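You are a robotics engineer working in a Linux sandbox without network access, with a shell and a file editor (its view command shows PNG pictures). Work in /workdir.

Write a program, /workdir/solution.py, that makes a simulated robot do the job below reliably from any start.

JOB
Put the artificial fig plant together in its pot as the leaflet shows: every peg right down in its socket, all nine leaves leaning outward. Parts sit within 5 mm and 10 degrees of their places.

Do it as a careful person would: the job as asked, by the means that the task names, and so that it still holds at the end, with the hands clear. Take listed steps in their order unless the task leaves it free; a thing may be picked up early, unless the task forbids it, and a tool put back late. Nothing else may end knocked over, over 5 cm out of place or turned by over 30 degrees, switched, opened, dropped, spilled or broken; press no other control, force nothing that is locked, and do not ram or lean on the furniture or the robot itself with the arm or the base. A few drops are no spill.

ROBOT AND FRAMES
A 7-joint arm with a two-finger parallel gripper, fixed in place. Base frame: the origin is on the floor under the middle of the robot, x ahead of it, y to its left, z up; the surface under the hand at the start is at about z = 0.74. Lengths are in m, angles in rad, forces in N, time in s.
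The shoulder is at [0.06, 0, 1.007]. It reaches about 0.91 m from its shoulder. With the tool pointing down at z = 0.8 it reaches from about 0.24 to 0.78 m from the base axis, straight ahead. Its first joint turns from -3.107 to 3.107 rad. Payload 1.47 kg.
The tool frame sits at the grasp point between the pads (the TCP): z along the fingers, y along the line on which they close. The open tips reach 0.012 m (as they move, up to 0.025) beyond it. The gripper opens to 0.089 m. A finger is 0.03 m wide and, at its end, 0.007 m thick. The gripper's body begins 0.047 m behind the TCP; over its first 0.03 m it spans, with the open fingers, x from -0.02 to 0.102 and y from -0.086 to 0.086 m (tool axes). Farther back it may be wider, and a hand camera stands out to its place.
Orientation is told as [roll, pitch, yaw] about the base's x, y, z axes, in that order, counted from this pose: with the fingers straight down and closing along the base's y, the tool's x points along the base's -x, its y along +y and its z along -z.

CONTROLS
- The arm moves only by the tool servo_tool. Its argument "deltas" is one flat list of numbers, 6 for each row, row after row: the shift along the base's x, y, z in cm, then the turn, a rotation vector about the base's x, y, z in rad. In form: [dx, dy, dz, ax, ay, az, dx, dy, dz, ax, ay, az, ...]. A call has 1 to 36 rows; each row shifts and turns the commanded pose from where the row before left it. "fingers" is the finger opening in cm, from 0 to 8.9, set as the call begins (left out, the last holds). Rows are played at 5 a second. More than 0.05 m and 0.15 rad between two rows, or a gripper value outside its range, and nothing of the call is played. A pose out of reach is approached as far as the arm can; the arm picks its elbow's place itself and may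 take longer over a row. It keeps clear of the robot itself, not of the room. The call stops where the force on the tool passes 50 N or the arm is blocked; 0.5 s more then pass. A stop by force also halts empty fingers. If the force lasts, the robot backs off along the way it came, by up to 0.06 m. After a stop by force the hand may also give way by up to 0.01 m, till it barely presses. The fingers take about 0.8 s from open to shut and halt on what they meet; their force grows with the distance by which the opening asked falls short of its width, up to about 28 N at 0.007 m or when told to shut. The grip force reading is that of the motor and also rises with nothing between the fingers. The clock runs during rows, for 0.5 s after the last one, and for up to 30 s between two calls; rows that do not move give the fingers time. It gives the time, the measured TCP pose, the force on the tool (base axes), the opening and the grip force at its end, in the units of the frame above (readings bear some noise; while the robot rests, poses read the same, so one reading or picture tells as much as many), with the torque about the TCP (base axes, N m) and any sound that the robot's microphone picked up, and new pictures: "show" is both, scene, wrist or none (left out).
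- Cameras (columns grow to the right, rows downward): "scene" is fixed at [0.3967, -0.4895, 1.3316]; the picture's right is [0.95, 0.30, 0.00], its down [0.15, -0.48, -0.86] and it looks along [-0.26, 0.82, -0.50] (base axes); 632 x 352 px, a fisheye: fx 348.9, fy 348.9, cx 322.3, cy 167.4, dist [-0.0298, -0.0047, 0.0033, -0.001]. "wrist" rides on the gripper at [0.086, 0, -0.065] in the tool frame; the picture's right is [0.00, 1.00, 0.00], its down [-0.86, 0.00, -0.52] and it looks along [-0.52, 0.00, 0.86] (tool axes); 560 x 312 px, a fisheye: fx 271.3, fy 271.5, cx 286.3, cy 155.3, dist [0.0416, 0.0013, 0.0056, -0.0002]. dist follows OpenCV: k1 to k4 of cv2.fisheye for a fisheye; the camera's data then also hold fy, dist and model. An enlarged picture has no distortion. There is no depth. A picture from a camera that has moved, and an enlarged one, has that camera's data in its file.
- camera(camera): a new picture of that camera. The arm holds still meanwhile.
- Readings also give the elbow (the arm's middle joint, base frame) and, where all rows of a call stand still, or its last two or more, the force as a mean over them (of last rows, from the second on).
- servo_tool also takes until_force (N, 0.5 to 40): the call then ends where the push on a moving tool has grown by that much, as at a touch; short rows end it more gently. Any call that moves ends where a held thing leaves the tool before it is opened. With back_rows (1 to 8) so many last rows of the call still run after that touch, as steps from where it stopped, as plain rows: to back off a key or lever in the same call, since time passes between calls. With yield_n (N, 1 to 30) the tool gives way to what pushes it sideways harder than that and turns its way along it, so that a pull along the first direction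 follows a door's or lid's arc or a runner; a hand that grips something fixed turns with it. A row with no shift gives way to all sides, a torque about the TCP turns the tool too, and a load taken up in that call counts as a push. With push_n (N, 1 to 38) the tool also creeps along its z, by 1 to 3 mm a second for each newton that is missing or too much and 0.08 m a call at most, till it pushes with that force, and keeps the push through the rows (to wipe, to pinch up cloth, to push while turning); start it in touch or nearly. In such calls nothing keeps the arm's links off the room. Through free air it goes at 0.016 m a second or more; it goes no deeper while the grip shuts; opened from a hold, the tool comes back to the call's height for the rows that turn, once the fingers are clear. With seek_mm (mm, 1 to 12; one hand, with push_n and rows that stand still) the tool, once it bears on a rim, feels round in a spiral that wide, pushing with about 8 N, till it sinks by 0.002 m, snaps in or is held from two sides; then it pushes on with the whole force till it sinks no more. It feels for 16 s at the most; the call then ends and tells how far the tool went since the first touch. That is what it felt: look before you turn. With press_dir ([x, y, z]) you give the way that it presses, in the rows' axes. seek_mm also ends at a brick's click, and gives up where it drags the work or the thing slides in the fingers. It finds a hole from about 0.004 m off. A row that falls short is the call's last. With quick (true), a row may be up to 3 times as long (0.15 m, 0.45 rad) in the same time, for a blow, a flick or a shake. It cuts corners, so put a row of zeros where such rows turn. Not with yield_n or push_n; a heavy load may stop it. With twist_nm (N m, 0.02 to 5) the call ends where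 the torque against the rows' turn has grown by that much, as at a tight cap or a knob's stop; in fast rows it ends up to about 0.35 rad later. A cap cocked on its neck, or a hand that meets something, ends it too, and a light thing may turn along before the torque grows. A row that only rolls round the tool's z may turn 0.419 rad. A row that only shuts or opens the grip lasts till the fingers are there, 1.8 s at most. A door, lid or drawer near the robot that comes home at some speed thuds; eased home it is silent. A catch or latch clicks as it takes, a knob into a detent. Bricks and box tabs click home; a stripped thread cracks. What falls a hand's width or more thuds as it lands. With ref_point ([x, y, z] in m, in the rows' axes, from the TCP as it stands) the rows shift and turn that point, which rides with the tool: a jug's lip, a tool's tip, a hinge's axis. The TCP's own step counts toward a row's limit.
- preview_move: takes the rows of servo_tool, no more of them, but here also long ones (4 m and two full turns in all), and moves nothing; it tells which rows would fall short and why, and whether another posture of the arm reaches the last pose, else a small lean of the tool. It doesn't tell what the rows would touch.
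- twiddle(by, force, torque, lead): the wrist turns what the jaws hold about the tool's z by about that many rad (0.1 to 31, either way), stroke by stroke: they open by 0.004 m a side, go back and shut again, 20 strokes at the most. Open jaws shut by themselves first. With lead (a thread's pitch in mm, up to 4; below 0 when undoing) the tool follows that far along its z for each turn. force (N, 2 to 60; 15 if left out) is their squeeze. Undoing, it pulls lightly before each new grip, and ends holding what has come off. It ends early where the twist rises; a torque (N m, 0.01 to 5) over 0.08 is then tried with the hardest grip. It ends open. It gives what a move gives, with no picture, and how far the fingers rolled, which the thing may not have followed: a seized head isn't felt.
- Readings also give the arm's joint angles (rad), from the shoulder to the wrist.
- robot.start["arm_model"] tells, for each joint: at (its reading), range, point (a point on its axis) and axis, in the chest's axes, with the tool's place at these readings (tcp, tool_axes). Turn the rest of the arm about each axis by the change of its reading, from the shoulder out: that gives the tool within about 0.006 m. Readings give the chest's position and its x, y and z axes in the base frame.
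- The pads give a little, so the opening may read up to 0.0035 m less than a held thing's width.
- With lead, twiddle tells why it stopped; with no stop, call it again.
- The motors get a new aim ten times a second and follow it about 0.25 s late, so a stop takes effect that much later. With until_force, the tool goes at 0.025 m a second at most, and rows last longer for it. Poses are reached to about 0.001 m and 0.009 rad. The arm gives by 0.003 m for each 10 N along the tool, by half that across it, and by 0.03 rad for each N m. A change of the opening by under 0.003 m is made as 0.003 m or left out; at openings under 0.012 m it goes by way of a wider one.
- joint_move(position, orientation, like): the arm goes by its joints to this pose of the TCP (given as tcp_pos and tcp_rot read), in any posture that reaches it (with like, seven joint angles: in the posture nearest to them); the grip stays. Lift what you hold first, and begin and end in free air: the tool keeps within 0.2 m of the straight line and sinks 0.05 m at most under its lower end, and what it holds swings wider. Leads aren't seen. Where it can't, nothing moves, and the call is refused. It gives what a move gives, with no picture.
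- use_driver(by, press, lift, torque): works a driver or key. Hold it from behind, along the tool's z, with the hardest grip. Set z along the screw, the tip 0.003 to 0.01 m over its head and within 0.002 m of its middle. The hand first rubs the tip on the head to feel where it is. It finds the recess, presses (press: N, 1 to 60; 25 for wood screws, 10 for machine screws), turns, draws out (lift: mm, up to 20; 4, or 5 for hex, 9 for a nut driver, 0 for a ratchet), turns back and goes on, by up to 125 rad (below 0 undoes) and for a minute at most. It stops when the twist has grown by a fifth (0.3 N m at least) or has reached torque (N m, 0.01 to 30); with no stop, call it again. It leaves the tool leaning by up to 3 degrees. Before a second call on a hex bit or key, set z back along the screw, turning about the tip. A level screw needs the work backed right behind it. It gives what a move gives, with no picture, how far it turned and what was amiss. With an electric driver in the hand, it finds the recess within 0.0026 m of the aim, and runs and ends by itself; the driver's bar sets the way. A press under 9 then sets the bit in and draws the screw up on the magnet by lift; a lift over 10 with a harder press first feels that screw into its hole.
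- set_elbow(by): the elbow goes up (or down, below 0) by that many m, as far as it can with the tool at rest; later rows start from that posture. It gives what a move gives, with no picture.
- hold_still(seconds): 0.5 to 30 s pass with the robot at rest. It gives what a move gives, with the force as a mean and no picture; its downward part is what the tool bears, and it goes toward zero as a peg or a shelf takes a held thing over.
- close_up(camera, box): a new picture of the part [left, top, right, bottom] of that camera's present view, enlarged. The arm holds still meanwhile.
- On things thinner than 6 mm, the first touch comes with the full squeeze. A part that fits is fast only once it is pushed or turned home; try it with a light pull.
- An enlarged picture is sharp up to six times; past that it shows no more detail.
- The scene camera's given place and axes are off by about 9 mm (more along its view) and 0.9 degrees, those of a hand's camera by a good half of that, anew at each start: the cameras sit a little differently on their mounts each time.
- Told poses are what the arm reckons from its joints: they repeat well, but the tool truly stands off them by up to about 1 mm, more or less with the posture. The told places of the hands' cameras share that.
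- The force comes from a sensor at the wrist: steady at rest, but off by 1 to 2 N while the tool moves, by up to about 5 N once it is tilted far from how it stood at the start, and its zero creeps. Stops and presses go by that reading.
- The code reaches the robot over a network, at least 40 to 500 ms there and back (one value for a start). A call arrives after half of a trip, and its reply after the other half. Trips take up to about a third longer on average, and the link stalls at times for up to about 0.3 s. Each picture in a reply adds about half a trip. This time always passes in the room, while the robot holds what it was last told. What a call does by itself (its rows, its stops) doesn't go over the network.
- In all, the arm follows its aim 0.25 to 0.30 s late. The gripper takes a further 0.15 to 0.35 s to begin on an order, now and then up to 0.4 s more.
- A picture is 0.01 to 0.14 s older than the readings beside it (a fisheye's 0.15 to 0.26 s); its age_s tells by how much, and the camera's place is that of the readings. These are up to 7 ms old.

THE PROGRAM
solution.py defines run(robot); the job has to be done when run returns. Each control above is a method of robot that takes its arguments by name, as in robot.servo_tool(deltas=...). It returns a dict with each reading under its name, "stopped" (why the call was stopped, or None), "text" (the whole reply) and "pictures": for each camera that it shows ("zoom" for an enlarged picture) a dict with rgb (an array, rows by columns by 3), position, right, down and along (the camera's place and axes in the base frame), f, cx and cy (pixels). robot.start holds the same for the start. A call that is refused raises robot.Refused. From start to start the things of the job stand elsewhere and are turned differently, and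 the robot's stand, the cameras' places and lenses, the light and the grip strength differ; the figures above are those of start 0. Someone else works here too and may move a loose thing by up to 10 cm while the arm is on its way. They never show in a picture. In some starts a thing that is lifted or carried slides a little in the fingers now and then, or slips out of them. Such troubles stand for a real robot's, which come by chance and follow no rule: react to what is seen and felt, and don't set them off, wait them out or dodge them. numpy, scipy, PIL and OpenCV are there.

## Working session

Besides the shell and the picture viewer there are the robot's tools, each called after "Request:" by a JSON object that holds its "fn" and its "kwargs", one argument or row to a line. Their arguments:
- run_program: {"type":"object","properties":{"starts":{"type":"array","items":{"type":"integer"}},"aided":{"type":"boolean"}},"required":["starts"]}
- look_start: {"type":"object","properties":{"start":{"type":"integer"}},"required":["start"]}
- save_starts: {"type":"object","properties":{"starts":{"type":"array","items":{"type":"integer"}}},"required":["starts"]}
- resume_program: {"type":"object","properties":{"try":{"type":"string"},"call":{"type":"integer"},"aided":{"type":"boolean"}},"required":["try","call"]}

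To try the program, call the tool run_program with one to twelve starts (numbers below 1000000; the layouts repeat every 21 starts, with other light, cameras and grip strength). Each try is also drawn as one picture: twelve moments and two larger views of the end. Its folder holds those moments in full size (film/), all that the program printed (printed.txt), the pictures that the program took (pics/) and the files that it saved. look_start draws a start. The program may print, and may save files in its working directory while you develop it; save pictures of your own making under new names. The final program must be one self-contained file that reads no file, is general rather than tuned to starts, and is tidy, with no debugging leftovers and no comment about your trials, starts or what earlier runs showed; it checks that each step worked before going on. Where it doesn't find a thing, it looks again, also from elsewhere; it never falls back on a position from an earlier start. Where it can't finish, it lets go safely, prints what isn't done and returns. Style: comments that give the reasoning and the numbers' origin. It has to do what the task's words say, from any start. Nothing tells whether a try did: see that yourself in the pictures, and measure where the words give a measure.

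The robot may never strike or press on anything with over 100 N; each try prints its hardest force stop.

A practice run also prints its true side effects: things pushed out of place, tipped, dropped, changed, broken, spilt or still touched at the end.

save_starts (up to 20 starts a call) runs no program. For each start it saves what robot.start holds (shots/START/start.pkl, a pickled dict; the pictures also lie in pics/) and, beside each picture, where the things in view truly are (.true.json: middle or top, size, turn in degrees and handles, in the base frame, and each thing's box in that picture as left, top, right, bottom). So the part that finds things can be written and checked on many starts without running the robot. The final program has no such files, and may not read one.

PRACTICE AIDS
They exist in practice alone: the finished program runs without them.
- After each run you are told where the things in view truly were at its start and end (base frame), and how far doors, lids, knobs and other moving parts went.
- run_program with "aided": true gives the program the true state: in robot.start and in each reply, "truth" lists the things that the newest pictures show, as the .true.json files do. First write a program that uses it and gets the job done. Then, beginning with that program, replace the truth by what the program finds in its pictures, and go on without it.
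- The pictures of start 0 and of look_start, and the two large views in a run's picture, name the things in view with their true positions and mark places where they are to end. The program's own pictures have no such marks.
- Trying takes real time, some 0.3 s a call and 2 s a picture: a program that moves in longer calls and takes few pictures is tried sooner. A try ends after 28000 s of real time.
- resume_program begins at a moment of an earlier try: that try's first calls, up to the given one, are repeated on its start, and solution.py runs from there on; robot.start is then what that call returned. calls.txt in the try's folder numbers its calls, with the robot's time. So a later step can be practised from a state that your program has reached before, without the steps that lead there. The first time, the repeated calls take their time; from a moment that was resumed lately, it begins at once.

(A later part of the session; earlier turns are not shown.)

```bash
cd /workdir; cat src/c_arm.py src/d_room.py
```

```text
# ---------------------------------------------------------------- the arm

class Setback(Exception):
    """A step did not go as planned; the caller looks again and tries anew."""


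class Joints:
    """The arm's kinematics, from robot.start['arm_model']."""
    SPARE = 0.08  # rad kept from each joint's end

    def __init__(self, start):
        model = start['arm_model']
        chest = pose(np.array(start['chest axes']).T, start['chest position'])
        self.zero = np.array(model['at'])
        self.low, self.high = np.array(model['range']).T + [[self.SPARE], [-self.SPARE]]
        self.points = apply(chest, np.array(model['point']))
        self.axes = unit(np.array(model['axis']) @ chest[:3, :3].T)
        self.tool = pose(told_pose(start)[:3, :3], apply(chest, np.array(model['tcp'])))
        self.barred = []  # tool poses that proved out of reach, mostly as the arm keeps clear of its own stand

    def forward(self, q):
        """The tool's pose, and a point on each joint's axis with its direction."""
        R, t, points, axes = np.eye(3), np.zeros(3), [], []
        for point, axis, angle in zip(self.points, self.axes, q - self.zero):
            points.append(R @ point + t)
            axes.append(R @ axis)
            R = R @ rot(axis * angle)
            t = points[-1] - R @ point
        return pose(R, t) @ self.tool, np.array(points), np.array(axes)

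    def solve(self, T):
        """Joint angles for a tool pose with the elbow up, or None."""
        if any(np.less(apart(T, barred), (0.05, 12 * DEG)).all() for barred in self.barred):
            return None
        q = np.array([bearing(T[:3, 3] - 0.25 * T[:3, 2] - self.points[1]), 0.2, 0, 1.7, 0, 1.3, 0])
        R = self.forward(q)[0][:3, :3]
        axis = np.cross(R[:, 2], T[:3, 2])
        R = rot(unit(axis) * np.arctan2(norm(axis), R[:, 2] @ T[:3, 2])) @ R
        q[6] = np.arctan2(T[:3, 0] @ R[:, 1], T[:3, 0] @ R[:, 0])
        found = self.track(T, q, 5)
        if found is None and abs(q[6]) > 2.4:  # near the last joint's end: try its other end
            found = self.track(T, np.r_[q[:6], -q[6]], 5)
        return found

    def track(self, T, q, pulls=0):
        """Joint angles for a tool pose by the least change from q, as the servo takes them, or None. The first
        `pulls` steps also draw the elbow upright."""
        if norm(T[:3, 3] - 0.25 * T[:3, 2] - self.points[1]) > 0.74:  # the wrist is beyond the stretched arm
            return None
        q = np.clip(q, self.low, self.high)
        for count in range(40):
            now, points, axes = self.forward(q)
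            miss = np.r_[T[:3, 3] - now[:3, 3], 0.3 * cv2.Rodrigues(T[:3, :3] @ now[:3, :3].T)[0][:, 0]]
            if norm(miss) < 0.5 * MM and count > pulls:
                return q
            J = np.r_[np.cross(axes, now[:3, 3] - points).T, 0.3 * axes.T]
            wish = np.array([0, 0, -0.4 * q[2] * (count < pulls), 0, 0, 0, 0])
            for _ in range(2):  # a joint at its end is left out and the others make up for it
                step = wish + J.T @ np.linalg.solve(J @ J.T + 1e-4 * np.eye(6), miss - J @ wish)
                stuck = (q >= self.high) & (step > 0) | (q <= self.low) & (step < 0)
                if not stuck.any():
                    break
                J[:, stuck] = 0
            q = np.clip(q + step * min(1, 0.5 / (np.abs(step).max() + 1e-9)), self.low, self.high)
        return None

    def links(self, q):
        """Centres of balls, 0.06 m in radius, that cover the arm from the elbow to the wrist."""
        tool, points, axes = self.forward(q)
        bend = points[4] - axes[4] * ((points[4] - points[3]) @ axes[4])
        chain = [points[3], bend, points[4], apply(tool, UP * -0.25)]
        return np.concatenate([np.linspace(a, b, n) for a, b, n in zip(chain, chain[1:], (2, 7, 3))])


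def told_pose(reply):
    return pose(Rotation.from_euler('xyz', reply['tcp_rot']).as_matrix() @ DOWN, reply['tcp_pos'])


def between(A, B, f):
    return pose(rot(rotvec(B[:3, :3] @ A[:3, :3].T) * f) @ A[:3, :3], A[:3, 3] + (B[:3, 3] - A[:3, 3]) * f)


def rows(poses):
    """The servo's rows that lead from each pose to the next."""
    return np.ravel([np.r_[(B[:3, 3] - A[:3, 3]) * 100, rotvec(B[:3, :3] @ A[:3, :3].T)]
                     for A, B in zip(poses, poses[1:])]).tolist()


class Hand:
    """Moves the tool and takes pictures. T is the tool's pose: the joint readings are coarse (0.7 mm), so it
    comes from the camera's place in the last picture and the shifts commanded since."""

    def __init__(self, robot):
        self.robot = robot
        self.joints = Joints(robot.start)
        self.error = np.eye(4)
        self.lens = View(robot.start['pictures']['wrist'], robot.start['width'], self.error)
        self.reply, self.T = robot.start, self.lens.tool

    @property
    def opening(self):
        return self.reply['width']

    @property
    def q(self):
        return np.array(self.reply['joint angles'])

    @property
    def force(self):
        return np.array(self.reply['wrist_force'])

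    def note(self, reply, aim):
        """Takes in a reply, and tells whether the tool got to its aim."""
        self.reply = reply
        distance, angle = apart(told_pose(reply), aim)
        arrived = not reply['stopped'] and distance < 4 * MM and angle < 0.03
        self.T = aim if arrived else told_pose(reply)
        return arrived

    def go(self, T, step=0.045, swing=0.14, rest=0, opening=None, **how):
        """Goes straight to a pose in rows of the servo, then stands for `rest` rows."""
        distance, angle = apart(self.T, T)
        count = int(np.ceil(max(distance / step, angle / swing) - 1e-6))
        poses = [between(self.T, T, k / count) for k in range(count)] + [T] * (rest + 1)
        if opening is not None:
            how['fingers'] = float(opening * 100)
        for first in range(0, len(poses) - 1, 36):
            part = poses[first:first + 37]
            if not self.note(self.robot.servo_tool(deltas=rows(part), **how), part[-1]):
                return False
        return True

    def can_go(self, T):
        """Asks the robot, which knows its own body, whether the straight way to a pose stays in reach."""
        return 'fall short' not in self.robot.preview_move(deltas=rows([self.T, T]))['text']

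    def grip(self, opening):
        self.go(self.T, rest=1, opening=opening)
        return self.opening

    def repose(self, T, q):
        """Goes to a pose by the joints, and ends in the posture q."""
        angles = Rotation.from_matrix(T[:3, :3] @ DOWN).as_euler('xyz')
        return self.note(self.robot.joint_move(position=T[:3, 3].tolist(), orientation=angles.tolist(),
                                               like=q.tolist()), T)

    def look(self, at=None, margin=0.0):
        """A wrist picture; enlarged round the points `at` (base frame) and `margin` metres more, if given."""
        if at is None:
            reply = self.robot.camera(camera='wrist')
        else:
            X = apply(inv(self.T @ MOUNT @ self.error), np.atleast_2d(at))
            u = np.clip(self.lens.pixels(X), 0, self.lens.size)
            # Past six times (94 px of the fisheye picture) an enlargement shows no more detail.
            side = np.clip(np.ptp(u, axis=0).max() + 2 * margin / norm(X).min() * self.lens.f[0], 94, self.lens.size[1])
            corner = np.clip((u.min(0) + u.max(0) - side) / 2, 0, self.lens.size - side)
            reply = self.robot.close_up(camera='wrist', box=np.r_[corner, corner + side].astype(int).tolist())
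        view = View(next(iter(reply['pictures'].values())), self.opening, self.error)
        self.T = view.tool
        return view

    def calibrate(self, views, sights=(), reach=14 * MM, renew=()):
        """Finds how the camera truly sits, from the fingers' outlines in the views and from upright things seen
        from several sides. sights: (thing, its views). The views in `renew` take on the result."""
        links = [(view, FINGER, lambda x, F=F: inv(MOUNT @ self.error @ twist(x[:6])) @ F, np.zeros((0, 3, 3)))
                 for view in views for F in view.fingers()]
        for k, (thing, its_views) in enumerate(sights, 1):
            links += [(view, thing.shape, lambda x, told=view.told, T=thing.T, k=k:
                       inv(told @ self.error @ twist(x[:6])) @ T @ twist(x[6 * k:6 * k + 6]), view.screen([]))
                      for view in its_views]
        # The mount is off by about 6 mm and half a degree; the fingers alone leave 2 mm of that.
        sigma = [2 if sights else 6] * 3 + [0.5] * 3 + [3, 3, 3, 0.1, 0.1, 1] * len(sights)
        x, traces = align(links, np.multiply(sigma, ([MM] * 3 + [DEG] * 3) * (len(sights) + 1)), reach,
                          starts=16 if sights else 300, count=400)
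        self.error = self.error @ twist(x[:6])
        for k, (thing, _) in enumerate(sights, 1):
            thing.T = thing.T @ twist(x[6 * k:6 * k + 6])
        for view in renew:
            view.T, view.cover = view.told @ self.error, None
        return agreement(traces)

    def locate_camera(self):
        """The first calibration, on the open fingers. Most of their edges run lengthwise and fit wherever the mesh
        is slid to, so it sets out from several places along them."""
        trials = []
        for slide in (0, -10, 10, -20, 20):
            self.error = inv(MOUNT) @ shift(z=slide * MM) @ MOUNT
            trials.append((self.calibrate([self.lens]) - 0.002 * abs(slide), self.error))
        self.error = max(trials, key=lambda trial: trial[0])[1]


def viewpoint(target, distance, heading, slant, above=0.0):
    """The tool's pose that puts the camera at a distance from a target, facing along `heading` and `slant` from
    straight down, with the target `above` rad from the picture's middle towards the fingers."""
    R = (turn(z=heading) @ turn(y=above + 31.13 * DEG - slant))[:3, :3] @ DOWN
    ray = np.array([np.cos(heading) * np.sin(slant), np.sin(heading) * np.sin(slant), -np.cos(slant)])
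    return pose(R, target - ray * distance - R @ MOUNT[:3, 3])


# ---------------------------------------------------------------- keeping clear

class Room:
    """Points on the things that the hand must keep off: 7 mm apart, and 1 mm apart close round `focus`."""

    def __init__(self, things, table, focus=None):
        self.table = table
        self.far = np.concatenate([t.cloud(7 * MM) for t in things] + [np.zeros((1, 3))])
        self.tree = cKDTree(self.far)
        self.near = self.far[:0]
        if focus is not None:
            close = [t.cloud(MM) for t in things if norm(t.cloud(7 * MM) - focus).min() < 0.04]
            self.near = np.concatenate([self.near] + [X[norm(X - focus) < 0.04] for X in close])
            distance = norm(self.far - focus)
            self.far = self.far[(distance > 0.038) & (distance < 0.45)]

    def gap(self, T, opening, most):
        """The hand's clearance, up to `most`. Between the sparse points a corner may reach 3 mm deeper."""
        most = hand_gap(apply(inv(T), self.far), opening, most + 3 * MM) - 3 * MM
        return hand_gap(apply(inv(T), self.near), opening, most)

    def distance(self, X):
        """How far some points stay from the things, up to 0.1 m."""
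        return np.min(self.tree.query(X, distance_upper_bound=0.1)[0], initial=0.1)

    def admits(self, links, slack=0.0):
        return self.distance(links) > 0.075 - slack and links[:, 2].min() > self.table + 0.08 - slack


class Router:
    """Finds ways through free air for the hand, with its opening and its load (points in the tool's axes).
    Both stay over the height `floor`, except on their way up or down."""

    def __init__(self, joints, room, opening, load=None, floor=0.0):
        self.joints, self.room, self.opening, self.load, self.floor = joints, room, opening, load, floor

    def clear(self, T, q, margin):
        floor = max(self.room.table, self.floor * (margin > 0)) + margin
        if self.load is not None:
            X = apply(T, self.load)
            if X[:, 2].min() < floor or self.room.distance(X) < margin + 4 * MM:
                return False
        return (hand_bottom(T, self.opening) >= floor and self.room.gap(T, self.opening, margin + MM) >= margin
                and self.room.admits(self.joints.links(q), max(-margin, 0)))

    def straight(self, A, q, B, margin):
        """The joint angles at the end of a straight move, or None if it is not free."""
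        if self.joints.track(B, q) is None:
            return None
        distance, angle = apart(A, B)
        for f in np.linspace(0, 1, int(max(distance / 0.02, angle / 0.1)) + 2)[1:]:
            T = between(A, B, f)
            q = self.joints.track(T, q)
            if q is None or not self.clear(T, q, margin):
                return None
        return q

    def rise(self, T, q, height, margin=-MM):
        """A way up to a height: straight if possible, else slanting, at first towards the robot, as the arm
        reaches less far up there."""
        up = height - T[2, 3]
        if up <= 0:
            return T, q
        back = bearing(T[:3, 3]) + np.pi
        for aside, way in [(0, 0), (0.06, 0), (0.12, 0), (0.2, 0)] + [(0.12, a) for a in (1, -1, 2, -2, 3)]:
            B = shift(aside * np.cos(back + way), aside * np.sin(back + way), up) @ T
            end = self.straight(T, q, B, margin)
            if end is not None:
                return B, end
        return None

    def across(self, qa, qb):
        """Whether the way is free on which all joints turn evenly."""
        postures = np.linspace(qa, qb, int(np.abs(qb - qa).max() / 0.04) + 2)[1:]
        return all(self.clear(self.joints.forward(q)[0], q, 25 * MM) for q in postures)

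    def route(self, A, qa, B):
        """The stages of a way from A to B, short of the last one, which is straight; None if there is no way.
        Under the servo the elbow wanders sideways, where it could brush the plant, so long ways go up, across
        by the joints and down. A stage is a pose with its posture, or with None if it is straight."""
        qb = self.joints.solve(B)
        if qb is None:
            return None
        end = self.straight(A, qa, B, 8 * MM) if apart(A, B)[0] < 0.2 else None
        if end is not None and norm(self.joints.links(end) - self.joints.links(qb)).max() < 0.025:
            if np.abs(end - qb)[4:].max() < 0.5:
                return []
        heights = self.room.table + np.array([0, 0.15, 0.22, 0.29, 0.35, 0.41, 0.47])
        for slack in (1, 5, 25):  # after a mishap the hand may seem to be caught, and has to get out all the same
            ups = [self.rise(A, qa, height, -slack * MM) for height in heights]
            if any(ups[4:]):
                break
        for height, up in zip(heights, ups):
            down = up and self.rise(B, qb, height)
            if down and self.across(up[1], down[1]):
                # In stages this short, the tool strays by 3 cm at most and rolls by less than half a turn.
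                count = int((np.abs(down[1] - up[1]) / (0.6, 0.6, 0.6, 0.6, 1, 1, 3)).max()) + 1
                postures = np.linspace(up[1], down[1], count + 1)[1:-1]
                return [(up[0], None)] + [(self.joints.forward(q)[0], q) for q in postures] + [down]
        return None if end is None else []
```

```bash
cd /workdir; cat src/e_find.py
```

```text
# ---------------------------------------------------------------- finding things
# Each picture is sorted into colour classes, and the pictures are cast back into a grid over the table. A thing
# shows there as a patch of its own shape; its mesh is slid over the grid, and the best places are then checked
# against the edges in the pictures.

COLOUR = dict(leaf='green', bud='green', trunk='brown', gravel='black', pot='pale', holder='wood', leaflet='pale')
PARTS = ('gravel', 'trunk', 'leaf', 'bud')
LYING = (41, 52, 62)  # degrees by which the three leaves lean when they rest on peg and blade; from their meshes
ON_BACK = (-143, -134, -125)  # the same when they rest on stalk and midrib


def table_colour(views):
    """The top is the bluest thing of any size. It fills a quarter or more of pictures from over it, and its tint
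    differs by about 0.15 between light and shade."""
    pixels = np.concatenate([cv2.blur(view.rgb.astype(np.float32), (5, 5))[::4, ::4].reshape(-1, 3) for view in views]) + 2
    pixels = pixels[pixels[:, 2] > 40]
    warm = np.log(pixels[:, 0] / pixels[:, 2])
    return np.median(pixels[warm < np.percentile(warm, 8) + 0.15], 0)


def classes(view, white):
    """How well each pixel fits each class, from 0 to 1. Colours count relative to the table's (`white`), which
    takes out the camera's cast; the bounds lie half way between the values measured on the things."""
    r, g, b = np.moveaxis(np.log((cv2.GaussianBlur(view.rgb.astype(np.float32), (0, 0), 0.8) + 2) / white), -1, 0)
    warm, green, bright = r - b, g - (r + b) / 2, np.float32((r + g + b) / 3)
    spot = cv2.morphologyEx(bright, cv2.MORPH_BLACKHAT, cv2.getStructuringElement(cv2.MORPH_ELLIPSE, (15, 15)))

    def over(value, bound, soft):
        return np.clip((value - bound) / (2 * soft) + 0.5, 0, 1)

    leafy, woody = over(green, 0.2, 0.08), over(warm, 0.55, 0.1)
    grey = over(warm, 0.17, 0.07) * (1 - woody) * (1 - leafy)
    return dict(green=leafy, table=1 - over(warm, 0.17, 0.07), wood=woody * (1 - leafy),
                brown=over(warm, 0.45, 0.1) * (1 - leafy) * over(-bright, 0.5, 0.35),
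                black=grey * over(-bright, 0.75, 0.15), pale=grey * over(bright, -0.65, 0.15),
                hole=cv2.dilate(over(spot, 0.6, 0.25), np.ones((3, 3))) * (1 - leafy))


class Grid:
    """For each cell over a stretch of table and each class, the share of the views that see that class there.
    The pixels of the fingers and of things already known do not count."""

    def __init__(self, views, white, names, known, low, high, cell, table):
        self.low, self.cell, self.table = np.asarray(low, float), cell, table
        self.count = nx, ny, nz = np.ceil((high - self.low) / cell).astype(int)
        ground = self.low[:2] + cell * np.stack(np.meshgrid(np.arange(nx), np.arange(ny)), -1)
        sums = np.zeros((nz, ny, nx, len(names) + 1), np.float32)
        for view in views:
            eye, found = view.T[:3, 3], classes(view, white)
            image = np.stack([found[name] for name in names] + [np.ones(view.rgb.shape[:2])], -1).astype(np.float32)
            image[view.handed() | view.covered(known)] = 0
            u = view.project(np.dstack([ground, np.full((ny, nx), table)])).astype(np.float32)
            near = (1 / (((ground - eye[:2]) ** 2).sum(2) + (eye[2] - table) ** 2)).astype(np.float32)
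            flat = cv2.remap(image, u[..., 0], u[..., 1], cv2.INTER_LINEAR) * near[..., None] ** 1.5
            cx, cy = (eye[:2] - self.low[:2]) / cell
            for k, z in enumerate(self.low[2] + cell * np.arange(nz)):
                s = (eye[2] - z) / (eye[2] - table)  # a higher layer is the table's picture shrunk towards the eye
                if s > 0.15:
                    sums[k] += cv2.warpAffine(flat, np.array([[s, 0, cx - s * cx], [0, s, cy - s * cy]]), (nx, ny))
        # A view from 0.4 m weighs 16. The 6 keeps what only one view shows from counting in full.
        self.share = {name: sums[..., k] / (sums[..., -1] + 6) for k, name in enumerate(names)}

    def places(self, cells):
        """The x and y of cells given as rows and columns."""
        return self.low[:2] + self.cell * np.asarray(cells)[:, ::-1]

    def score(self, poses, name, points, weights):
        X = (points @ poses[:, :3, :3].transpose(0, 2, 1) + poses[:, None, :3, 3] - self.low) / self.cell
        return ndimage.map_coordinates(self.share[name], X.T[::-1], order=1).T @ weights


def attitudes(thing):
    """The ways in which a thing may rest: its tilt, and heights (mm) of its lowest point above the table."""
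    if thing.kind == 'leaf':  # in a holder; on peg and blade, maybe across a rail; on its back
        tilts = [LYING[thing.size] + d for d in (-14, 0, 14)] + [ON_BACK[thing.size] + d for d in (-12, 2)]
        return [(turn(y=DROOP), [RAIL - LEAF_PEG])] + [
            (turn(x=roll * DEG) @ turn(y=tilt * DEG), [0, 12, RAIL]) for tilt in tilts for roll in (-22, 0, 22)]
    if thing.kind == 'trunk':  # on its peg; on two cups with peg or top; on its top
        between_cups = turn(z=-(CUP_BEARING[thing.size] + 60) * DEG)
        return [(turn(y=tilt * DEG) @ between_cups, [0, 6, RAIL]) for tilt in (0, 65, 85, 128, 180)]
    if thing.kind == 'bud':
        return [(np.eye(4), [0, RAIL - BUD_PEG]), (turn(y=88 * DEG), [0, 8, RAIL])]
    return [(np.eye(4), [0, 8, RAIL] if thing.kind == 'gravel' else [0])]


def stencil(thing, tilt, gap, count):
    """A class, with points (in the thing's axes) that should show it and points `gap` beside them that should
    not. The first weigh 1 in all and the others -1."""
    name, dense = COLOUR[thing.kind], apply(tilt, thing.shape.cloud(gap / 2))
    if thing.kind == 'leaflet':  # it hides what is behind it, so only its footprint stands out
        dense[:, 2] = 3 * MM
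    if thing.kind == 'trunk' and lean(tilt) < 0.1:  # a trunk hardly shows against a holder, but its sockets do
        name, gap, dense = 'hole', 1.3 * gap, apply(tilt, np.array([S[:3, 3] for S in cups(thing.size) + top(thing.size)[:1]]))
    random = np.random.default_rng(0)
    inside = dense[random.permutation(len(dense))[:count]]
    beside = (dense[:, None] + np.c_[circle(gap, 6), np.zeros(6)]).reshape(-1, 3)
    squeeze = (1, 1, 0.4)  # the views are from above, so they tell heights less well
    beside = thinned(beside[cKDTree(dense * squeeze).query(beside * squeeze)[0] > 0.7 * gap], gap / 2)
    beside = beside[random.permutation(len(beside))[:count]]
    return (name, apply(inv(tilt), np.r_[inside, beside]),
            np.r_[np.full(len(inside), 1 / len(inside)), np.full(len(beside), -1 / len(beside))])


def guesses(grid, thing):
    """Poses at which a thing's shape shows in a grid, as things with a score."""
    gap, (nx, ny, _) = 1.8 * grid.cell, grid.count
    whole = dict(pot=1, gravel=1).get(thing.kind, 360)
    turns = np.arange(0, whole, 15 if thing.kind in ('leaf', 'bud') else 7.5) * DEG
    found = []
    for tilt, heights in attitudes(thing):
        name, points, weights = stencil(thing, tilt, gap, 70)
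        share, stride = grid.share[name], 1 if name == 'hole' else 2
        cells = np.argwhere(ndimage.maximum_filter(share.max(0), 3)[::stride, ::stride] > 0.4) * stride
        centred = tilt @ pose(p=-points[weights > 0].mean(0))
        floor = grid.table - apply(centred, thing.shape.corners)[:, 2].min()
        tries = [shift(z=floor + height * MM) @ turn(z=a) @ centred for height in heights for a in turns]
        steps = [np.round((apply(T, points) - UP * grid.low[2]) / grid.cell).astype(int) @ (1, nx, nx * ny) for T in tries]
        scores = np.array([share.take((cells @ (nx, 1))[:, None] + step, mode='clip') @ weights for step in steps])
        for k, i in zip(*np.unravel_index(np.argsort(-scores, axis=None)[:400], scores.shape)):
            if scores[k, i] > 0.12:
                found.append((scores[k, i], shift(*grid.places(cells[i:i + 1])[0]) @ tries[k], tilt))
    kept, middles = [], np.zeros((0, 3))
    for score, T, tilt in sorted(found, key=lambda f: -f[0]):  # the best four unlike ones in each neighbourhood
        guess = thing.at(T)
        near = np.flatnonzero(norm(middles - guess.middle) < 5 * gap)
        if len(kept) < 48 and len(near) < 4 and not any(alike(guess, kept[k], 2.5 * gap) for k in near):
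            guess.tilt = tilt
            kept, middles = kept + [guess], np.r_[middles, [guess.middle]]
    random = np.random.default_rng(0)
    for guess in kept:  # each is shaken into place by ever smaller random steps
        marks = stencil(thing, guess.tilt, gap, 160)
        free = np.array([1, 1, 1, 1, 1, 1] if lean(guess.tilt) > 0.1 else [1, 1, 0.3 * (thing.kind in PARTS), 0, 0, 1])
        for size in np.geomspace(1, 0.15, 14):
            steps = random.normal(size=(24, 6)) * free * size * grid.cell
            steps[0] = 0
            poses = np.tile(guess.T, (len(steps), 1, 1))
            R = Rotation.from_rotvec(steps[:, 3:] * 1.5 / thing.shape.radius).as_matrix()
            poses[:, :3, :3] = R @ guess.T[:3, :3]
            poses[:, :3, 3] = guess.middle + steps[:, :3] + R @ (guess.T[:3, 3] - guess.middle)
            scores = grid.score(poses, *marks)
            guess.T, guess.score = poses[scores.argmax()], scores.max()
    return kept


def alike(a, b, within):
    """Whether two things are of one kind and lie in nearly the same way, allowing for their symmetry."""
    if a.name != b.name or norm(a.middle - b.middle) > within:
        return False
    order = dict(trunk=3, pot=24, gravel=24, bud=24).get(a.kind, 1)
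    R = a.T[:3, :3].T @ b.T[:3, :3]
    spin = wrap(order * np.arctan2(R[1, 0] - R[0, 1], R[0, 0] + R[1, 1])) / order
    return np.hypot(np.arccos(np.clip(R[2, 2], -1, 1)), spin) * a.shape.radius < within


def shared(a, b, within):
    """The share of a's surface that lies near b's."""
    if norm(a.middle - b.middle) > a.shape.radius + b.shape.radius:
        return 0.0
    return (cKDTree(b.cloud(7 * MM)).query(a.cloud(7 * MM))[0] < within).mean()


def in_sight(thing, view, mask):
    """The share of a thing that a view shows outside a mask."""
    X = thing.cloud(max(7 * MM, thing.shape.radius / 10))
    u = view.project(X)
    u = u[view.shows(u)].astype(int)
    return (~mask[u[:, 1], u[:, 0]]).sum() / len(X)


def best_views(thing, views, count):
    """The views that show most of a thing, and largest."""
    worth = np.array([in_sight(thing, view, view.handed()) / norm(thing.middle - view.T[:3, 3]) for view in views])
    return [views[k] for k in np.argsort(-worth)[:count] if worth[k] > 0.3 * worth.max()]


def settle(thing, views, others, reach, **how):
    """Fits a loose thing that may be about `reach` from where it is thought to be."""
    d = reach / 2 / MM
    a = min(d * MM / thing.shape.radius * 1.5 / DEG, 8)
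    level = thing.kind not in PARTS
    tip = 0.2 if level else min(a, 2) if lean(thing.T) < 0.1 else a
    return fit(thing, views, others, [d, d, min(d, 2) if level else d, tip, tip, a], reach, **how)


def recognise(grid, views, wanted, known, enough):
    """Finds as many as it can of the wanted things (kinds and sizes, one entry for each), best first."""
    wanted, found = list(wanted), []
    pool = [g for kind, size in dict.fromkeys(wanted) for g in guesses(grid, Thing(kind, size))]
    pool = [g for g in sorted(pool, key=lambda g: -g.score) if g.score > 0.15]
    for _ in range(len(wanted) + 6):
        pool = [g for g in pool if (g.kind, g.size) in wanted]
        if not pool:
            break
        rivals = pool[:1]
        for g in pool[1:]:
            if len(rivals) < 5 and g.score > 0.6 * pool[0].score and shared(g, pool[0], 3 * grid.cell) > 0.4:
                if not any(alike(g, r, 2 * grid.cell) for r in rivals):
                    rivals.append(g)
        pool = [g for g in pool if not any(alike(g, r, 2 * grid.cell) for r in rivals)]
        for g in rivals:
            chosen = best_views(g, views, 4)
            g.agreement = settle(g, chosen, known + found, 2 * grid.cell, starts=16, count=200) if chosen else 0
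            if g.kind == 'leaflet' and chosen:  # turned round, it shows only one edge, which fits any printed line
                g.agreement *= min(sum(trace.silhouette.sum() for trace in g.traces) / 120, 1)
            # An outline may also fit by slipping onto a thing found before, or onto a smaller copy in front of it.
            twins = [t for t in known + found if COLOUR[t.kind] == COLOUR[g.kind] and t.kind != 'leaflet'
                     and norm(t.middle - g.middle) < 0.15]
            if twins and sum(in_sight(g, v, v.covered(twins)) - 0.3 * in_sight(g, v, v.handed()) for v in chosen) < 0:
                g.agreement = 0
        best = max(rivals, key=lambda g: g.agreement + 0.3 * g.score)
        if best.agreement > enough:
            wanted.remove((best.kind, best.size))
            found.append(best)
            pool = [g for g in pool if shared(g, best, 3 * grid.cell) < 0.5]
    return found


def inside(edge, place):
    """How far a point lies within the table's edge."""
    return cv2.pointPolygonTest(edge.astype(np.float32), (float(place[0]), float(place[1])), True)


class Scene:
    """The table and the things known on it."""

    def __init__(self, views, table):
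        self.things, self.table = [], table
        self.white = table_colour(views)
        grid = Grid(views, self.white, ['table'], [], (-1.25, -1.25, table), (1.25, 1.25, table + MM), 0.01, table)
        stand = np.hypot(*np.indices(grid.count[:2]) * grid.cell + grid.low[0]) < 0.25  # its grey may look blue
        patches = ndimage.label(ndimage.binary_opening((grid.share['table'][0] > 0.4) & ~stand, iterations=2))[0]
        areas = np.bincount(patches.ravel()) * (np.arange(patches.max() + 1) > 0)
        # The things on it may cut the top into patches; stray blue elsewhere is small or far from the largest.
        near = np.unique(patches[ndimage.distance_transform_edt(patches != areas.argmax()) < 0.25 / grid.cell])
        top = grid.places(np.argwhere(np.isin(patches, near[areas[near] * grid.cell ** 2 > 0.012])))
        self.edge = cv2.convexHull(top.astype(np.float32))[:, 0].astype(float)

    def find(self, views, wanted, around=None):
        """Adds and returns those of the wanted things that the views show, on all the table or round a point."""
        wanted, low, high = list(wanted), self.edge.min(0) - 0.06, self.edge.max(0) + 0.06
        count = len(self.things)
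        if around is not None:
            low, high = np.maximum(low, around[:2] - 0.32), np.minimum(high, around[:2] + 0.32)

        def take(grid, kinds, enough):
            for thing in recognise(grid, views, [w for w in wanted if w[0] in kinds], self.things, enough):
                wanted.remove((thing.kind, thing.size))
                self.things.append(thing)

        if any(kind not in PARTS for kind, _ in wanted):
            grid = Grid(views, self.white, ['wood', 'pale'], self.things, np.r_[low, self.table],
                        np.r_[high, self.table + 0.28], 0.01, self.table)
            on_table = np.zeros(grid.count[1::-1], np.uint8)  # the floor is wood as well
            cv2.fillConvexPoly(on_table, ((self.edge - low) / grid.cell).round().astype(np.int32), 1)
            for share in grid.share.values():
                share *= ndimage.binary_dilation(on_table, iterations=4)
            for kind, enough in (('pot', 0.45), ('holder', 0.4), ('leaflet', 0.75)):
                take(grid, [kind], enough)
        # What is found in one round is masked in the next, which brings out what it half hid.
        for enough in (0.75, 0.62, 0.55):
            if any(kind in PARTS for kind, _ in wanted):
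                grid = Grid(views, self.white, ['green', 'brown', 'black', 'hole'],
                            [t for t in self.things if t.kind != 'holder'], np.r_[low, self.table - 0.016],
                            np.r_[high, self.table + 0.13], 0.004, self.table)
                take(grid, ['leaf', 'bud'], enough)
                take(grid, ['gravel'], enough)
                take(grid, ['trunk'], enough - 0.12)  # brown on wood has weak edges
        return self.things[count:]

    def without(self, things):
        scene = copy.copy(self)
        scene.things = [t for t in self.things if t not in things]
        return scene

    def gone(self, thing, view):
        """Whether a fisheye picture shows that a thing is no longer where it was."""
        if in_sight(thing, view, view.handed()) < 0.6:
            return False
        trial = thing.at(thing.T)
        agrees = settle(trial, [view], [t for t in self.things if t is not thing], 4 * MM, starts=8, count=200)
        return agrees < 0.4 and sum(t.silhouette.sum() for t in trial.traces) > 50
```

```bash
cd /workdir; cat src/f_plan.py
```

```text
# ---------------------------------------------------------------- choosing grasps

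STANDOFF = 45 * MM  # the last stretch, over which the open hand moves along its own axis
PUSH = 65 * MM      # the length of a push; it swings a leaf by about 30 degrees


def handle(part):
    """The round stretch of a part that the pads pinch: its ends along z and its diameter, in mm."""
    if part.kind == 'trunk':
        return 0, TRUNK_HEIGHT[part.size], 2 * TRUNK_RADIUS[part.size] - 0.2
    return dict(leaf=(0, COLLAR_HEIGHT, 2 * COLLAR_RADIUS), gravel=(6, 15.64, 34.1), bud=(20, 32, 14.7))[part.kind]


def centre(part):
    """The middle of a part's handle."""
    return apply(part.T, UP * np.mean(handle(part)[:2]) * MM)


def jaws(part, G):
    """A frame (part's axes) on the handle where the pads meet it: z along the handle, y across the pads."""
    low, high, _ = handle(part)
    across = unit(G[:3, 1] * (1, 1, 0))
    height = np.clip(apply(G, UP * 0.018)[2], (low + 3) * MM, (high - 3) * MM)
    return pose(np.c_[np.cross(across, UP), across, UP], UP * height)


def centred(part, G):
    """What becomes of a grasp as the pads shut: they bring the handle midway between them and along them."""
    pivot = jaws(part, G)
    axis = np.cross(G[:3, 1], pivot[:3, 1])
    G = pose(p=pivot[:3, 3]) @ pose(rot(axis)) @ pose(p=-pivot[:3, 3]) @ G
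    return G @ shift(y=apply(inv(G), pivot[:3, 3])[1])


def tight(gap, wanted, least):
    """The cost of a clearance: none from `wanted` up, and endless under `least` (mm)."""
    gap = np.asarray(gap) / MM
    return np.where(gap < least, np.inf, 2 * np.clip((wanted - gap) / (wanted - least), 0, 1) ** 2)


@functools.lru_cache(maxsize=None)
def surroundings(kind, size):
    """Points on a part apart from its handle, dense near it; for a leaf also those on the trunk that takes it."""
    shape, middle = Thing(kind, size).shape, centre(Thing(kind, size, np.eye(4)))
    fine, coarse = shape.cloud(0.6 * MM, (0,)), shape.cloud(2.5 * MM, (0,))
    own = np.r_[fine[norm(fine - middle) < 0.035], coarse[norm(coarse - middle) > 0.033]]
    if kind != 'leaf':
        return own, own[:0]
    trunk = Thing('trunk', size, inv(cups(size)[0])).cloud(0.6 * MM)
    return own, trunk[(trunk[:, 2] > -0.005) & (norm(trunk) < 0.035)]


class Grasp:
    """A way to hold a part: G is the tool's pose in the part's axes. The hand comes with `opening` and leaves a
    socket with `release`, which is less, as there is little room in the plant."""

    def __init__(self, part, G, cost=0.0, wanted=2.5):
        self.G, self.cost, self.wanted = G, cost, wanted
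        self.own, self.trunk = surroundings(part.kind, part.size)
        self.width = handle(part)[2] * MM
        self.opening = self.width + dict(leaf=8, bud=9, trunk=11, gravel=15)[part.kind] * MM
        self.release = self.width + dict(leaf=5, bud=6, trunk=8, gravel=10)[part.kind] * MM

    def gap(self, X):
        return hand_gap(apply(inv(self.G), X), self.width, 4 * MM)

    def own_cost(self):
        """The cost of how near the hand comes to the rest of the part."""
        X, gap = apply(inv(self.G), self.own), self.gap(self.own)
        for back in np.linspace(0, STANDOFF, 5):
            if gap > -MM:
                gap = hand_gap(X + UP * back, self.opening, gap)
        return tight(gap, self.wanted, -0.5)


def pinches(part, middle, spins, pitch, aside, bite, spare):
    """Tool poses whose pads close across a part's handle at the height `middle`: from any side (spin), with the
    tool at an angle to its axis (pitch) and the handle off the pads' middle (aside). The tips go just so deep
    that `bite` mm of the handle would still lie on the pads if they were `spare` mm short."""
    low, high, width = handle(part)
    along = np.arange(low, high, 0.1) - middle
    x, z = aside + along * np.sin(pitch * DEG), -along * np.cos(pitch * DEG)
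    outside = np.maximum(np.abs(x) - 11.9, 0)  # the pad is 29.4 wide, its corners rounded by 2.8, 1.35 from the tip
    needed = np.sort((z + 4.15 - np.sqrt(np.maximum(2.8 ** 2 - outside ** 2, 0)))[outside < 2.8])
    if len(needed) <= bite / 0.1:
        return []
    tool = turn(y=-pitch * DEG) @ pose(DOWN) @ shift(-aside * MM, 0, (needed[int(bite / 0.1)] + spare) * MM - tip_reach(width * MM))
    return [shift(z=middle * MM) @ turn(z=spin * DEG) @ tool for spin in spins]


@functools.lru_cache(maxsize=None)
def grasps(kind, size, final):
    """All grasps to be tried on a part; with the `final` ones it can go into the plant."""
    part = Thing(kind, size)
    if kind == 'leaf' and final:
        # In the plant the fingers pass between the blade and the top of the trunk, with 0.5 mm to spare on each
        # side at a small leaf. They keep to the middle of that gap. Past 35 degrees the trunk hides the peg.
        found = []
        for spin, pitch in itertools.product(range(-20, 21, 10), range(10, 36, 5)):
            row = [Grasp(part, G) for aside in np.arange(-5, 5, 0.5) + 0.25 * pitch - 7
                   for G in pinches(part, 9, [spin], pitch, aside, 5, 2)]
            cost = (spin / 40) ** 2 + max(pitch - 25, 0) / 10
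            found.append(max(((min(g.gap(g.own), g.gap(g.trunk)), cost, g.G) for g in row), key=lambda f: f[0]))
        best = min(max(f[0] for f in found), 2.5 * MM)
        return [Grasp(part, G, 1.5 * max(best - gap, 0) / (best + 0.5 * MM) + cost, 0)
                for gap, cost, G in found if gap > -0.3 * MM]
    middles, pitches, asides, bite, spare = dict(
        leaf=([7], range(-180, 180, 12), (-11, -6, 0, 6, 11), 5, 2.2),
        trunk=(handle(part)[1] - np.array([7, 18, 30]), range(-60, 61, 10) if final else range(-140, 141, 20), [0], 8, 3.5),
        bud=([26], range(-70, 71, 10), (-9, -5, 0, 5, 9), 7, 2.5), gravel=([11.5], (-10, 0, 10), [0], 4.2, 2))[kind]
    return [Grasp(part, G, (aside / 12) ** 2 + (middles[0] - middle) / 60)
            for middle, pitch, aside in itertools.product(middles, pitches, asides)
            for G in pinches(part, middle, range(0, 360, 12 if kind == 'leaf' else 20), pitch, aside, bite, spare)]


def way_out(part):
    """The direction in which a part is lifted: along its peg if it stands, as that may be in a socket."""
    return part.T[:3, 2] if lean(part.T) < 12 * DEG else UP


def rests(part):
    """Attitudes in which a part may be put down with its lowest point at z = 0, each with a cost; the first is the
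    one that it comes to rest in. A leaf falls on its belly from any tilt up to 120 degrees, where it stands on
    the tip of its blade. That is how one on its back is turned over; where that can't be done, it is first
    moved as it lies."""
    if part.kind == 'leaf':
        lying = LYING[part.size]
        tilts = [(turn(x=roll * DEG) @ turn(y=tilt * DEG), (roll / 30) ** 2 + ((tilt - lying) / 35) ** 2)
                 for tilt in [lying, lying - 15] + list(range(120, lying + 8, -15)) for roll in (0, -20, 20, -40, 40)]
        tilts.append((turn(y=ON_BACK[part.size] * DEG), 9))
    elif part.kind == 'trunk':  # on its peg, or on its peg and two cups at the tilt that its mesh gives
        tilts = [(np.eye(4), 0)] + [(turn(y=(70, 66, 90)[part.size] * DEG)
                                     @ turn(z=(120 * j - CUP_BEARING[part.size] - 60) * DEG), 0.5) for j in range(3)]
    else:
        tilts = [(np.eye(4), 0)]
    return [(shift(z=-apply(T, part.shape.corners)[:, 2].min()) @ T, cost) for T, cost in tilts]


def settled(part, T):
    """Where a part that is let go at T, touching the table, is likely to come to rest."""
    if part.kind != 'leaf' or T[2, 0] > 0:  # not a leaf, or one on its back
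        return T
    lowest = part.shape.corners[apply(T, part.shape.corners)[:, 2].argmin()]
    rest = turn(z=bearing(T[:3, 1]) - np.pi / 2) @ rests(part)[0][0]
    return shift(*apply(T, lowest) - apply(rest, lowest) * (1, 1, 0)) @ rest


def lies_over(upper, lower):
    """Whether one thing is in the way of another being lifted."""
    if norm(upper.middle - lower.middle) > upper.shape.radius + lower.shape.radius + STANDOFF:
        return False
    A, B = upper.cloud(2.5 * MM), lower.cloud(2.5 * MM)
    distance, k = cKDTree(A[:, :2]).query(B[:, :2])
    above = (A[k, 2] - B[:, 2])[distance < 2 * MM]
    return len(above) > 3 and above.mean() > 0 and above.min() < STANDOFF


def pushed(part, lane, wide, grip):
    """Where a part ends as a flat front, twice `wide` across, goes along a lane's x and meets what is higher than
    the lane. The force leans from the outline's normal by `grip` at most. The table's friction is taken to act at
    0.8 of the part's radius from its middle (the ellipsoidal model of slow pushing)."""
    T, stride = inv(lane) @ part.T, 5 * MM
    points = part.shape.cloud(2.5 * MM)
    points = points[apply(T, points)[:, 2] > MM]
    for front in np.arange(stride, PUSH + MM, stride):
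        X, middle = apply(T, points) * (1, 1, 0), apply(T, part.shape.middle) * (1, 1, 0)
        met = X[(np.abs(X[:, 1]) < wide) & (np.abs(X[:, 0] - front + stride) < stride)]
        if len(met):
            touch = met.mean(0)
            normal = unit((X - touch)[norm(X - touch) < 12 * MM].sum(0) + (MM, 0, 0))
            force = rot(UP * np.clip(-bearing(normal), -grip, grip)) @ normal
            spin = np.cross(touch - middle, force) / (0.8 * part.shape.radius) ** 2
            size = (front - met[:, 0].min()) * max(normal[0], 0) / max((force + np.cross(spin, touch - middle)) @ normal, 0.5)
            T = shift(*middle + size * force) @ turn(*size * spin) @ shift(*-middle) @ T
    return part.at(lane @ T)


Plan = collections.namedtuple('Plan', 'cost part grasp end')


class Planner:
    """Picks a grasp together with the place where the part is let go, at the least cost."""

    def __init__(self, joints, table, edge):
        self.joints, self.table, self.edge = joints, table, edge

    def room(self, part, things):
        return Room(things, self.table, centre(part))

    def socket_room(self, part, things):
        """The room round a part in its seat. A leaf's grasps allow for its trunk already."""
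        return self.room(part, [t for t in things if part.kind != 'leaf' or (t.kind, t.size) != ('trunk', part.size)])

    def slant_cost(self, T, width):
        """The cost of tool poses for their lean and their height over the table."""
        slant = np.arccos(np.clip(-T[..., 2, 2], -1, 1))
        return np.where(slant > 68 * DEG, np.inf, (slant / (45 * DEG)) ** 2 + tight(hand_bottom(T, width) - self.table, 3, 1))

    def station_cost(self, room, T, width, opening, way, wanted, least, standoff=STANDOFF):
        """The cost of the hand at T, where it passes open along its own axis and shut to `width` along `way`."""
        gap = wanted * MM
        for back in np.array([0, 0.1, 0.2, 0.35, 0.55, 0.75, 1]) * STANDOFF:
            gap = room.gap(T @ shift(z=-back), opening, gap)
            gap = room.gap(shift(*way * back) @ T, width, gap)
            if gap < least * MM:
                return np.inf
        postures = []
        for E in (T, T @ shift(z=-standoff), shift(*way * standoff) @ T):
            q = self.joints.solve(E)
            postures.append(q)
            if q is None or np.abs(q - postures[0]).max() > 1 or not room.admits(self.joints.links(q)):
                return np.inf
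        spare = min(np.minimum(p - self.joints.low, self.joints.high - p).min() for p in postures)
        stretch = min(p[3] for p in postures)  # the elbow's bend; a stretched arm has little reach left
        bend = min(p[5] for p in postures)     # round a straight wrist the joints spin for a small move
        return float(tight(gap, wanted, least) + 2 * np.clip([1 - spare / 0.25, 1 - stretch / 0.6, 1 - bend / 0.5], 0, 1).sum())

    def seat_cost(self, room, seat, grasp):
        """The top of the plant may be at the end of the arm's reach; then half the standoff has to do."""
        station = room, seat @ grasp.G, grasp.width, grasp.release, seat[:3, 2], 3, -2
        cost = self.station_cost(*station)
        return cost if cost < np.inf else 1 + self.station_cost(*station, STANDOFF / 2)

    def take_cost(self, room, part, grasp):
        T, way = part.T @ grasp.G, way_out(part)
        cost = grasp.own_cost
        if cost < np.inf:
            cost = cost + self.station_cost(room, T, grasp.width, grasp.opening, way, 4, 0.5)
        if cost < np.inf:  # there must be a way up from there, with the part
            T = shift(*way * STANDOFF) @ T
            router = Router(self.joints, room, grasp.width, apply(inv(grasp.G), part.shape.cloud(7 * MM)))
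            if router.rise(T, self.joints.solve(T), self.table + 0.3) is None:
                return np.inf
        return cost

    def ranked(self, part, choices, ends):
        """Pairs of a grasp and an end (pose, cost), with the costs that are quick to tell, cheapest first."""
        G, width = np.array([g.G for g in choices]), choices[0].width
        first = np.array([g.cost for g in choices]) + self.slant_cost(part.T @ G, width)
        usable = np.flatnonzero(first < np.inf)
        costs = np.array([first[usable] + self.slant_cost(E @ G[usable], width) + extra for E, extra in ends])
        for j, i in zip(*np.unravel_index(np.argsort(costs, axis=None)[:np.isfinite(costs).sum()], costs.shape)):
            yield costs[j, i], choices[usable[i]], j

    def direct(self, part, things, seats, good=0.0):
        """The best Plan that takes a part to one of its seats in one go, or the first that is `good` enough."""
        best, taking = Plan(8.0, part, None, None), {}
        here = self.room(part, things)
        there = functools.lru_cache()(lambda j: self.socket_room(part.at(seats[j]), things))
        for cost, grasp, j in self.ranked(part, grasps(part.kind, part.size, True), [(S, 0) for S in seats]):
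            if cost > best.cost - 0.1 or best.cost < good:
                break
            if cost + taking.get(grasp, grasp.own_cost) < best.cost - 0.1:
                cost += self.seat_cost(there(j), seats[j], grasp)
                if cost + grasp.own_cost < best.cost and grasp not in taking:
                    taking[grasp] = self.take_cost(here, part, grasp)
                best = min(best, Plan(cost + taking.get(grasp, np.inf), part, grasp, seats[j]), key=lambda p: p.cost)
        return best if best.grasp else None

    def lift(self, part, things):
        """The best Plan that takes a part so that it can be put down again; its end is only an attitude."""
        best, taking = Plan(16.0, part, None, None), {}
        here, ends = self.room(part, things), [(shift(z=self.table) @ T, cost) for T, cost in rests(part)]
        for cost, grasp, j in self.ranked(part, grasps(part.kind, part.size, False), ends):
            if cost > best.cost - 0.1:
                break
            if grasp not in taking:
                taking[grasp] = self.take_cost(here, part, grasp)
                best = min(best, Plan(cost + taking[grasp], part, grasp, ends[j][0]), key=lambda p: p.cost)
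        return best if best.grasp else None

    def lanes(self, part, room):
        """Ways to push a part with the shut fingers, 2.5 mm over the table or a holder: the tool's first and last
        pose, and where the part ends with no friction at the tips and with much. The tips measure 32 by 14 mm,
        and more further up."""
        X = part.cloud(2.5 * MM)
        for heading, aside, floor in itertools.product(range(0, 360, 15), np.linspace(-0.8, 0.8, 11), (0, PLATE, RAIL)):
            lane = (shift(*part.middle[:2], self.table + (floor + 2.5) * MM) @ turn(z=heading * DEG)
                    @ shift(y=aside * part.shape.radius))
            Y = apply(inv(lane), X)
            for spin, ahead, wide in ((0, 16 * MM, 7 * MM), (90, 10 * MM, 16 * MM)):
                across = Y[np.abs(Y[:, 1]) < wide + 3 * MM]
                if (across[:, 2] > 3 * MM).sum() < 8:
                    continue
                front = lane @ shift(across[:, 0].min() - 4 * MM)
                start = front @ shift(-ahead, 0, tip_reach(0)) @ turn(z=spin * DEG) @ pose(DOWN)
                if room.gap(start, 0.0, MM) > -3 * MM and hand_gap(apply(inv(start), X), 0.0, 2 * MM) > 1.5 * MM:
                    outcomes = [pushed(part, front, wide, grip * DEG) for grip in (0, 30)]
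                    if all(norm(moved.middle - part.middle) > PUSH / 3 for moved in outcomes):  # no mere graze
                        for T in (start, start @ turn(z=np.pi)):
                            yield T, shift(*lane[:3, 0] * PUSH) @ T, outcomes

    def push(self, part, things):
        """The tool's first and last pose for a push after which a part can likely be taken, or None."""
        room, others = Room(things, self.table), cKDTree(np.concatenate([t.cloud(2.5 * MM) for t in things]))

        @functools.lru_cache()
        def crowding(moved):
            """The cost of the part running into other things (not what it lies on), or ending near them."""
            if inside(self.edge, moved.middle) < min(inside(self.edge, part.middle), part.shape.radius):
                return np.inf
            gaps = others.query(moved.cloud(2.5 * MM) + UP * 5 * MM, distance_upper_bound=2 * MM)[0]
            return 0.05 * np.isfinite(gaps).sum() - 150 * min(room.distance(centre(moved) + UP * 0.012), 0.05)

        options = [(max(map(crowding, lane[2])), *lane) for lane in self.lanes(part, room)]
        best, seen = (np.inf, None), []
        for cost, start, end, outcomes in sorted(options, key=lambda option: option[0]):
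            if len(seen) < 10 and not any(alike(outcomes[0], other, 6 * MM) for other in seen):
                for A, B in ((start, end), (end, start)):
                    if cost < np.inf:
                        near = Room(things, self.table, apply(A, UP * tip_reach(0)))
                        cost += self.station_cost(near, A, 0.0, 0.0, unit((B - A)[:3, 3]), 3, 1)
                if cost < np.inf:
                    seen.append(outcomes[0])
                    cost += sum(plan.cost / 2 if plan else 10 for plan in (self.lift(o, things) for o in outcomes))
                    best = min(best, (cost, (start, end)), key=lambda option: option[0])
        return best[1]

    def spots(self, part, attitude, things):
        """Shifts and turns over the table after which a part in this attitude lies free of all things; best first."""
        cell, low = 5 * MM, self.edge.min(0) - 0.2
        free = np.zeros(np.ceil((self.edge.max(0) + 0.2 - low) / cell).astype(int)[::-1], np.uint8)
        cv2.fillConvexPoly(free, ((self.edge - low) / cell).round().astype(np.int32), 1)
        inland = ndimage.distance_transform_edt(free) * cell
        taken = np.clip((np.concatenate([t.cloud(cell) for t in things])[:, :2] - low) / cell, 0, np.array(free.shape[::-1]) - 1)
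        for thing in things:
            if thing.kind == 'leaflet':
                cv2.fillConvexPoly(free, cv2.convexHull(((thing.cloud(cell)[:, :2] - low) / cell).astype(np.int32)), 0)
        free[taken[:, 1].astype(int), taken[:, 0].astype(int)] = 0
        space = ndimage.distance_transform_edt(free) * cell
        roomy = space[::4, ::4] > 0.025
        places = np.argwhere(roomy)[:, ::-1] * 4 * cell + low
        outline = thinned(apply(attitude, part.shape.cloud(cell)) * (1, 1, 0), 2 * cell)
        axis = next(t for t in things if t.kind == 'pot').T[:2, 3]
        # A part that falls bounces by about 0.1 m, so it is best not carried near the edge, or over the plant.
        beyond = wrap(bearing(places.T) - bearing(axis)) * wrap(bearing(part.middle) - bearing(axis)) < 0
        risk = 0.15 * np.maximum(0.15 - inland[::4, ::4][roomy], 0) + 0.012 * beyond
        options = []
        for yaw in np.arange(0, 360, 30) * DEG:
            X = (places[:, None] + apply(turn(z=yaw), np.r_[[attitude[:3, 3]], outline])[:, :2] - low) / cell
            room = ndimage.map_coordinates(space, X.T[::-1], order=0)
            merit = np.minimum(room.min(0), 0.035) + 0.4 * np.minimum(room[0], 0.06) - risk \
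                - 0.05 * np.abs(norm(places) - 0.52) - 0.01 * norm(places - part.middle[:2])
            for ahead in (0, 0.15):  # the hand will come from over the part and lean along it; the plant is wide
                merit -= 0.3 * np.maximum(0.32 - norm(places + ahead * np.array([np.cos(yaw), np.sin(yaw)]) - axis), 0)
            options += [(m, p, yaw) for m, p, least in zip(merit, places, room.min(0)) if least > 0.012]
        return [shift(*p) @ turn(z=yaw) for _, p, yaw in sorted(options, key=lambda o: -o[0])]

    def parking(self, part, grasp, things, cost_then):
        """Where to put down a held part. cost_then tells the cost of taking it up again from a pose."""
        ends = [(shift(z=self.table) @ T, cost) for T, cost in rests(part)]
        attitude = min(ends, key=lambda end: end[1] + self.slant_cost(end[0] @ grasp.G, grasp.width))[0]
        options = []
        for k, spot in enumerate(self.spots(part, settled(part, attitude), things)[::5]):
            if options and k >= 240:
                break
            end = spot @ attitude
            cost = self.station_cost(self.room(part.at(end), things), end @ grasp.G, grasp.width, grasp.opening, UP, 8, 3)
            if cost < 1:
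                options.append((cost + cost_then(settled(part, end)), end))
                if options[-1][0] < 1.5 + 0.05 * len(options) or len(options) == 40:
                    break
        return min(options, key=lambda option: option[0])[1] if options else None
```

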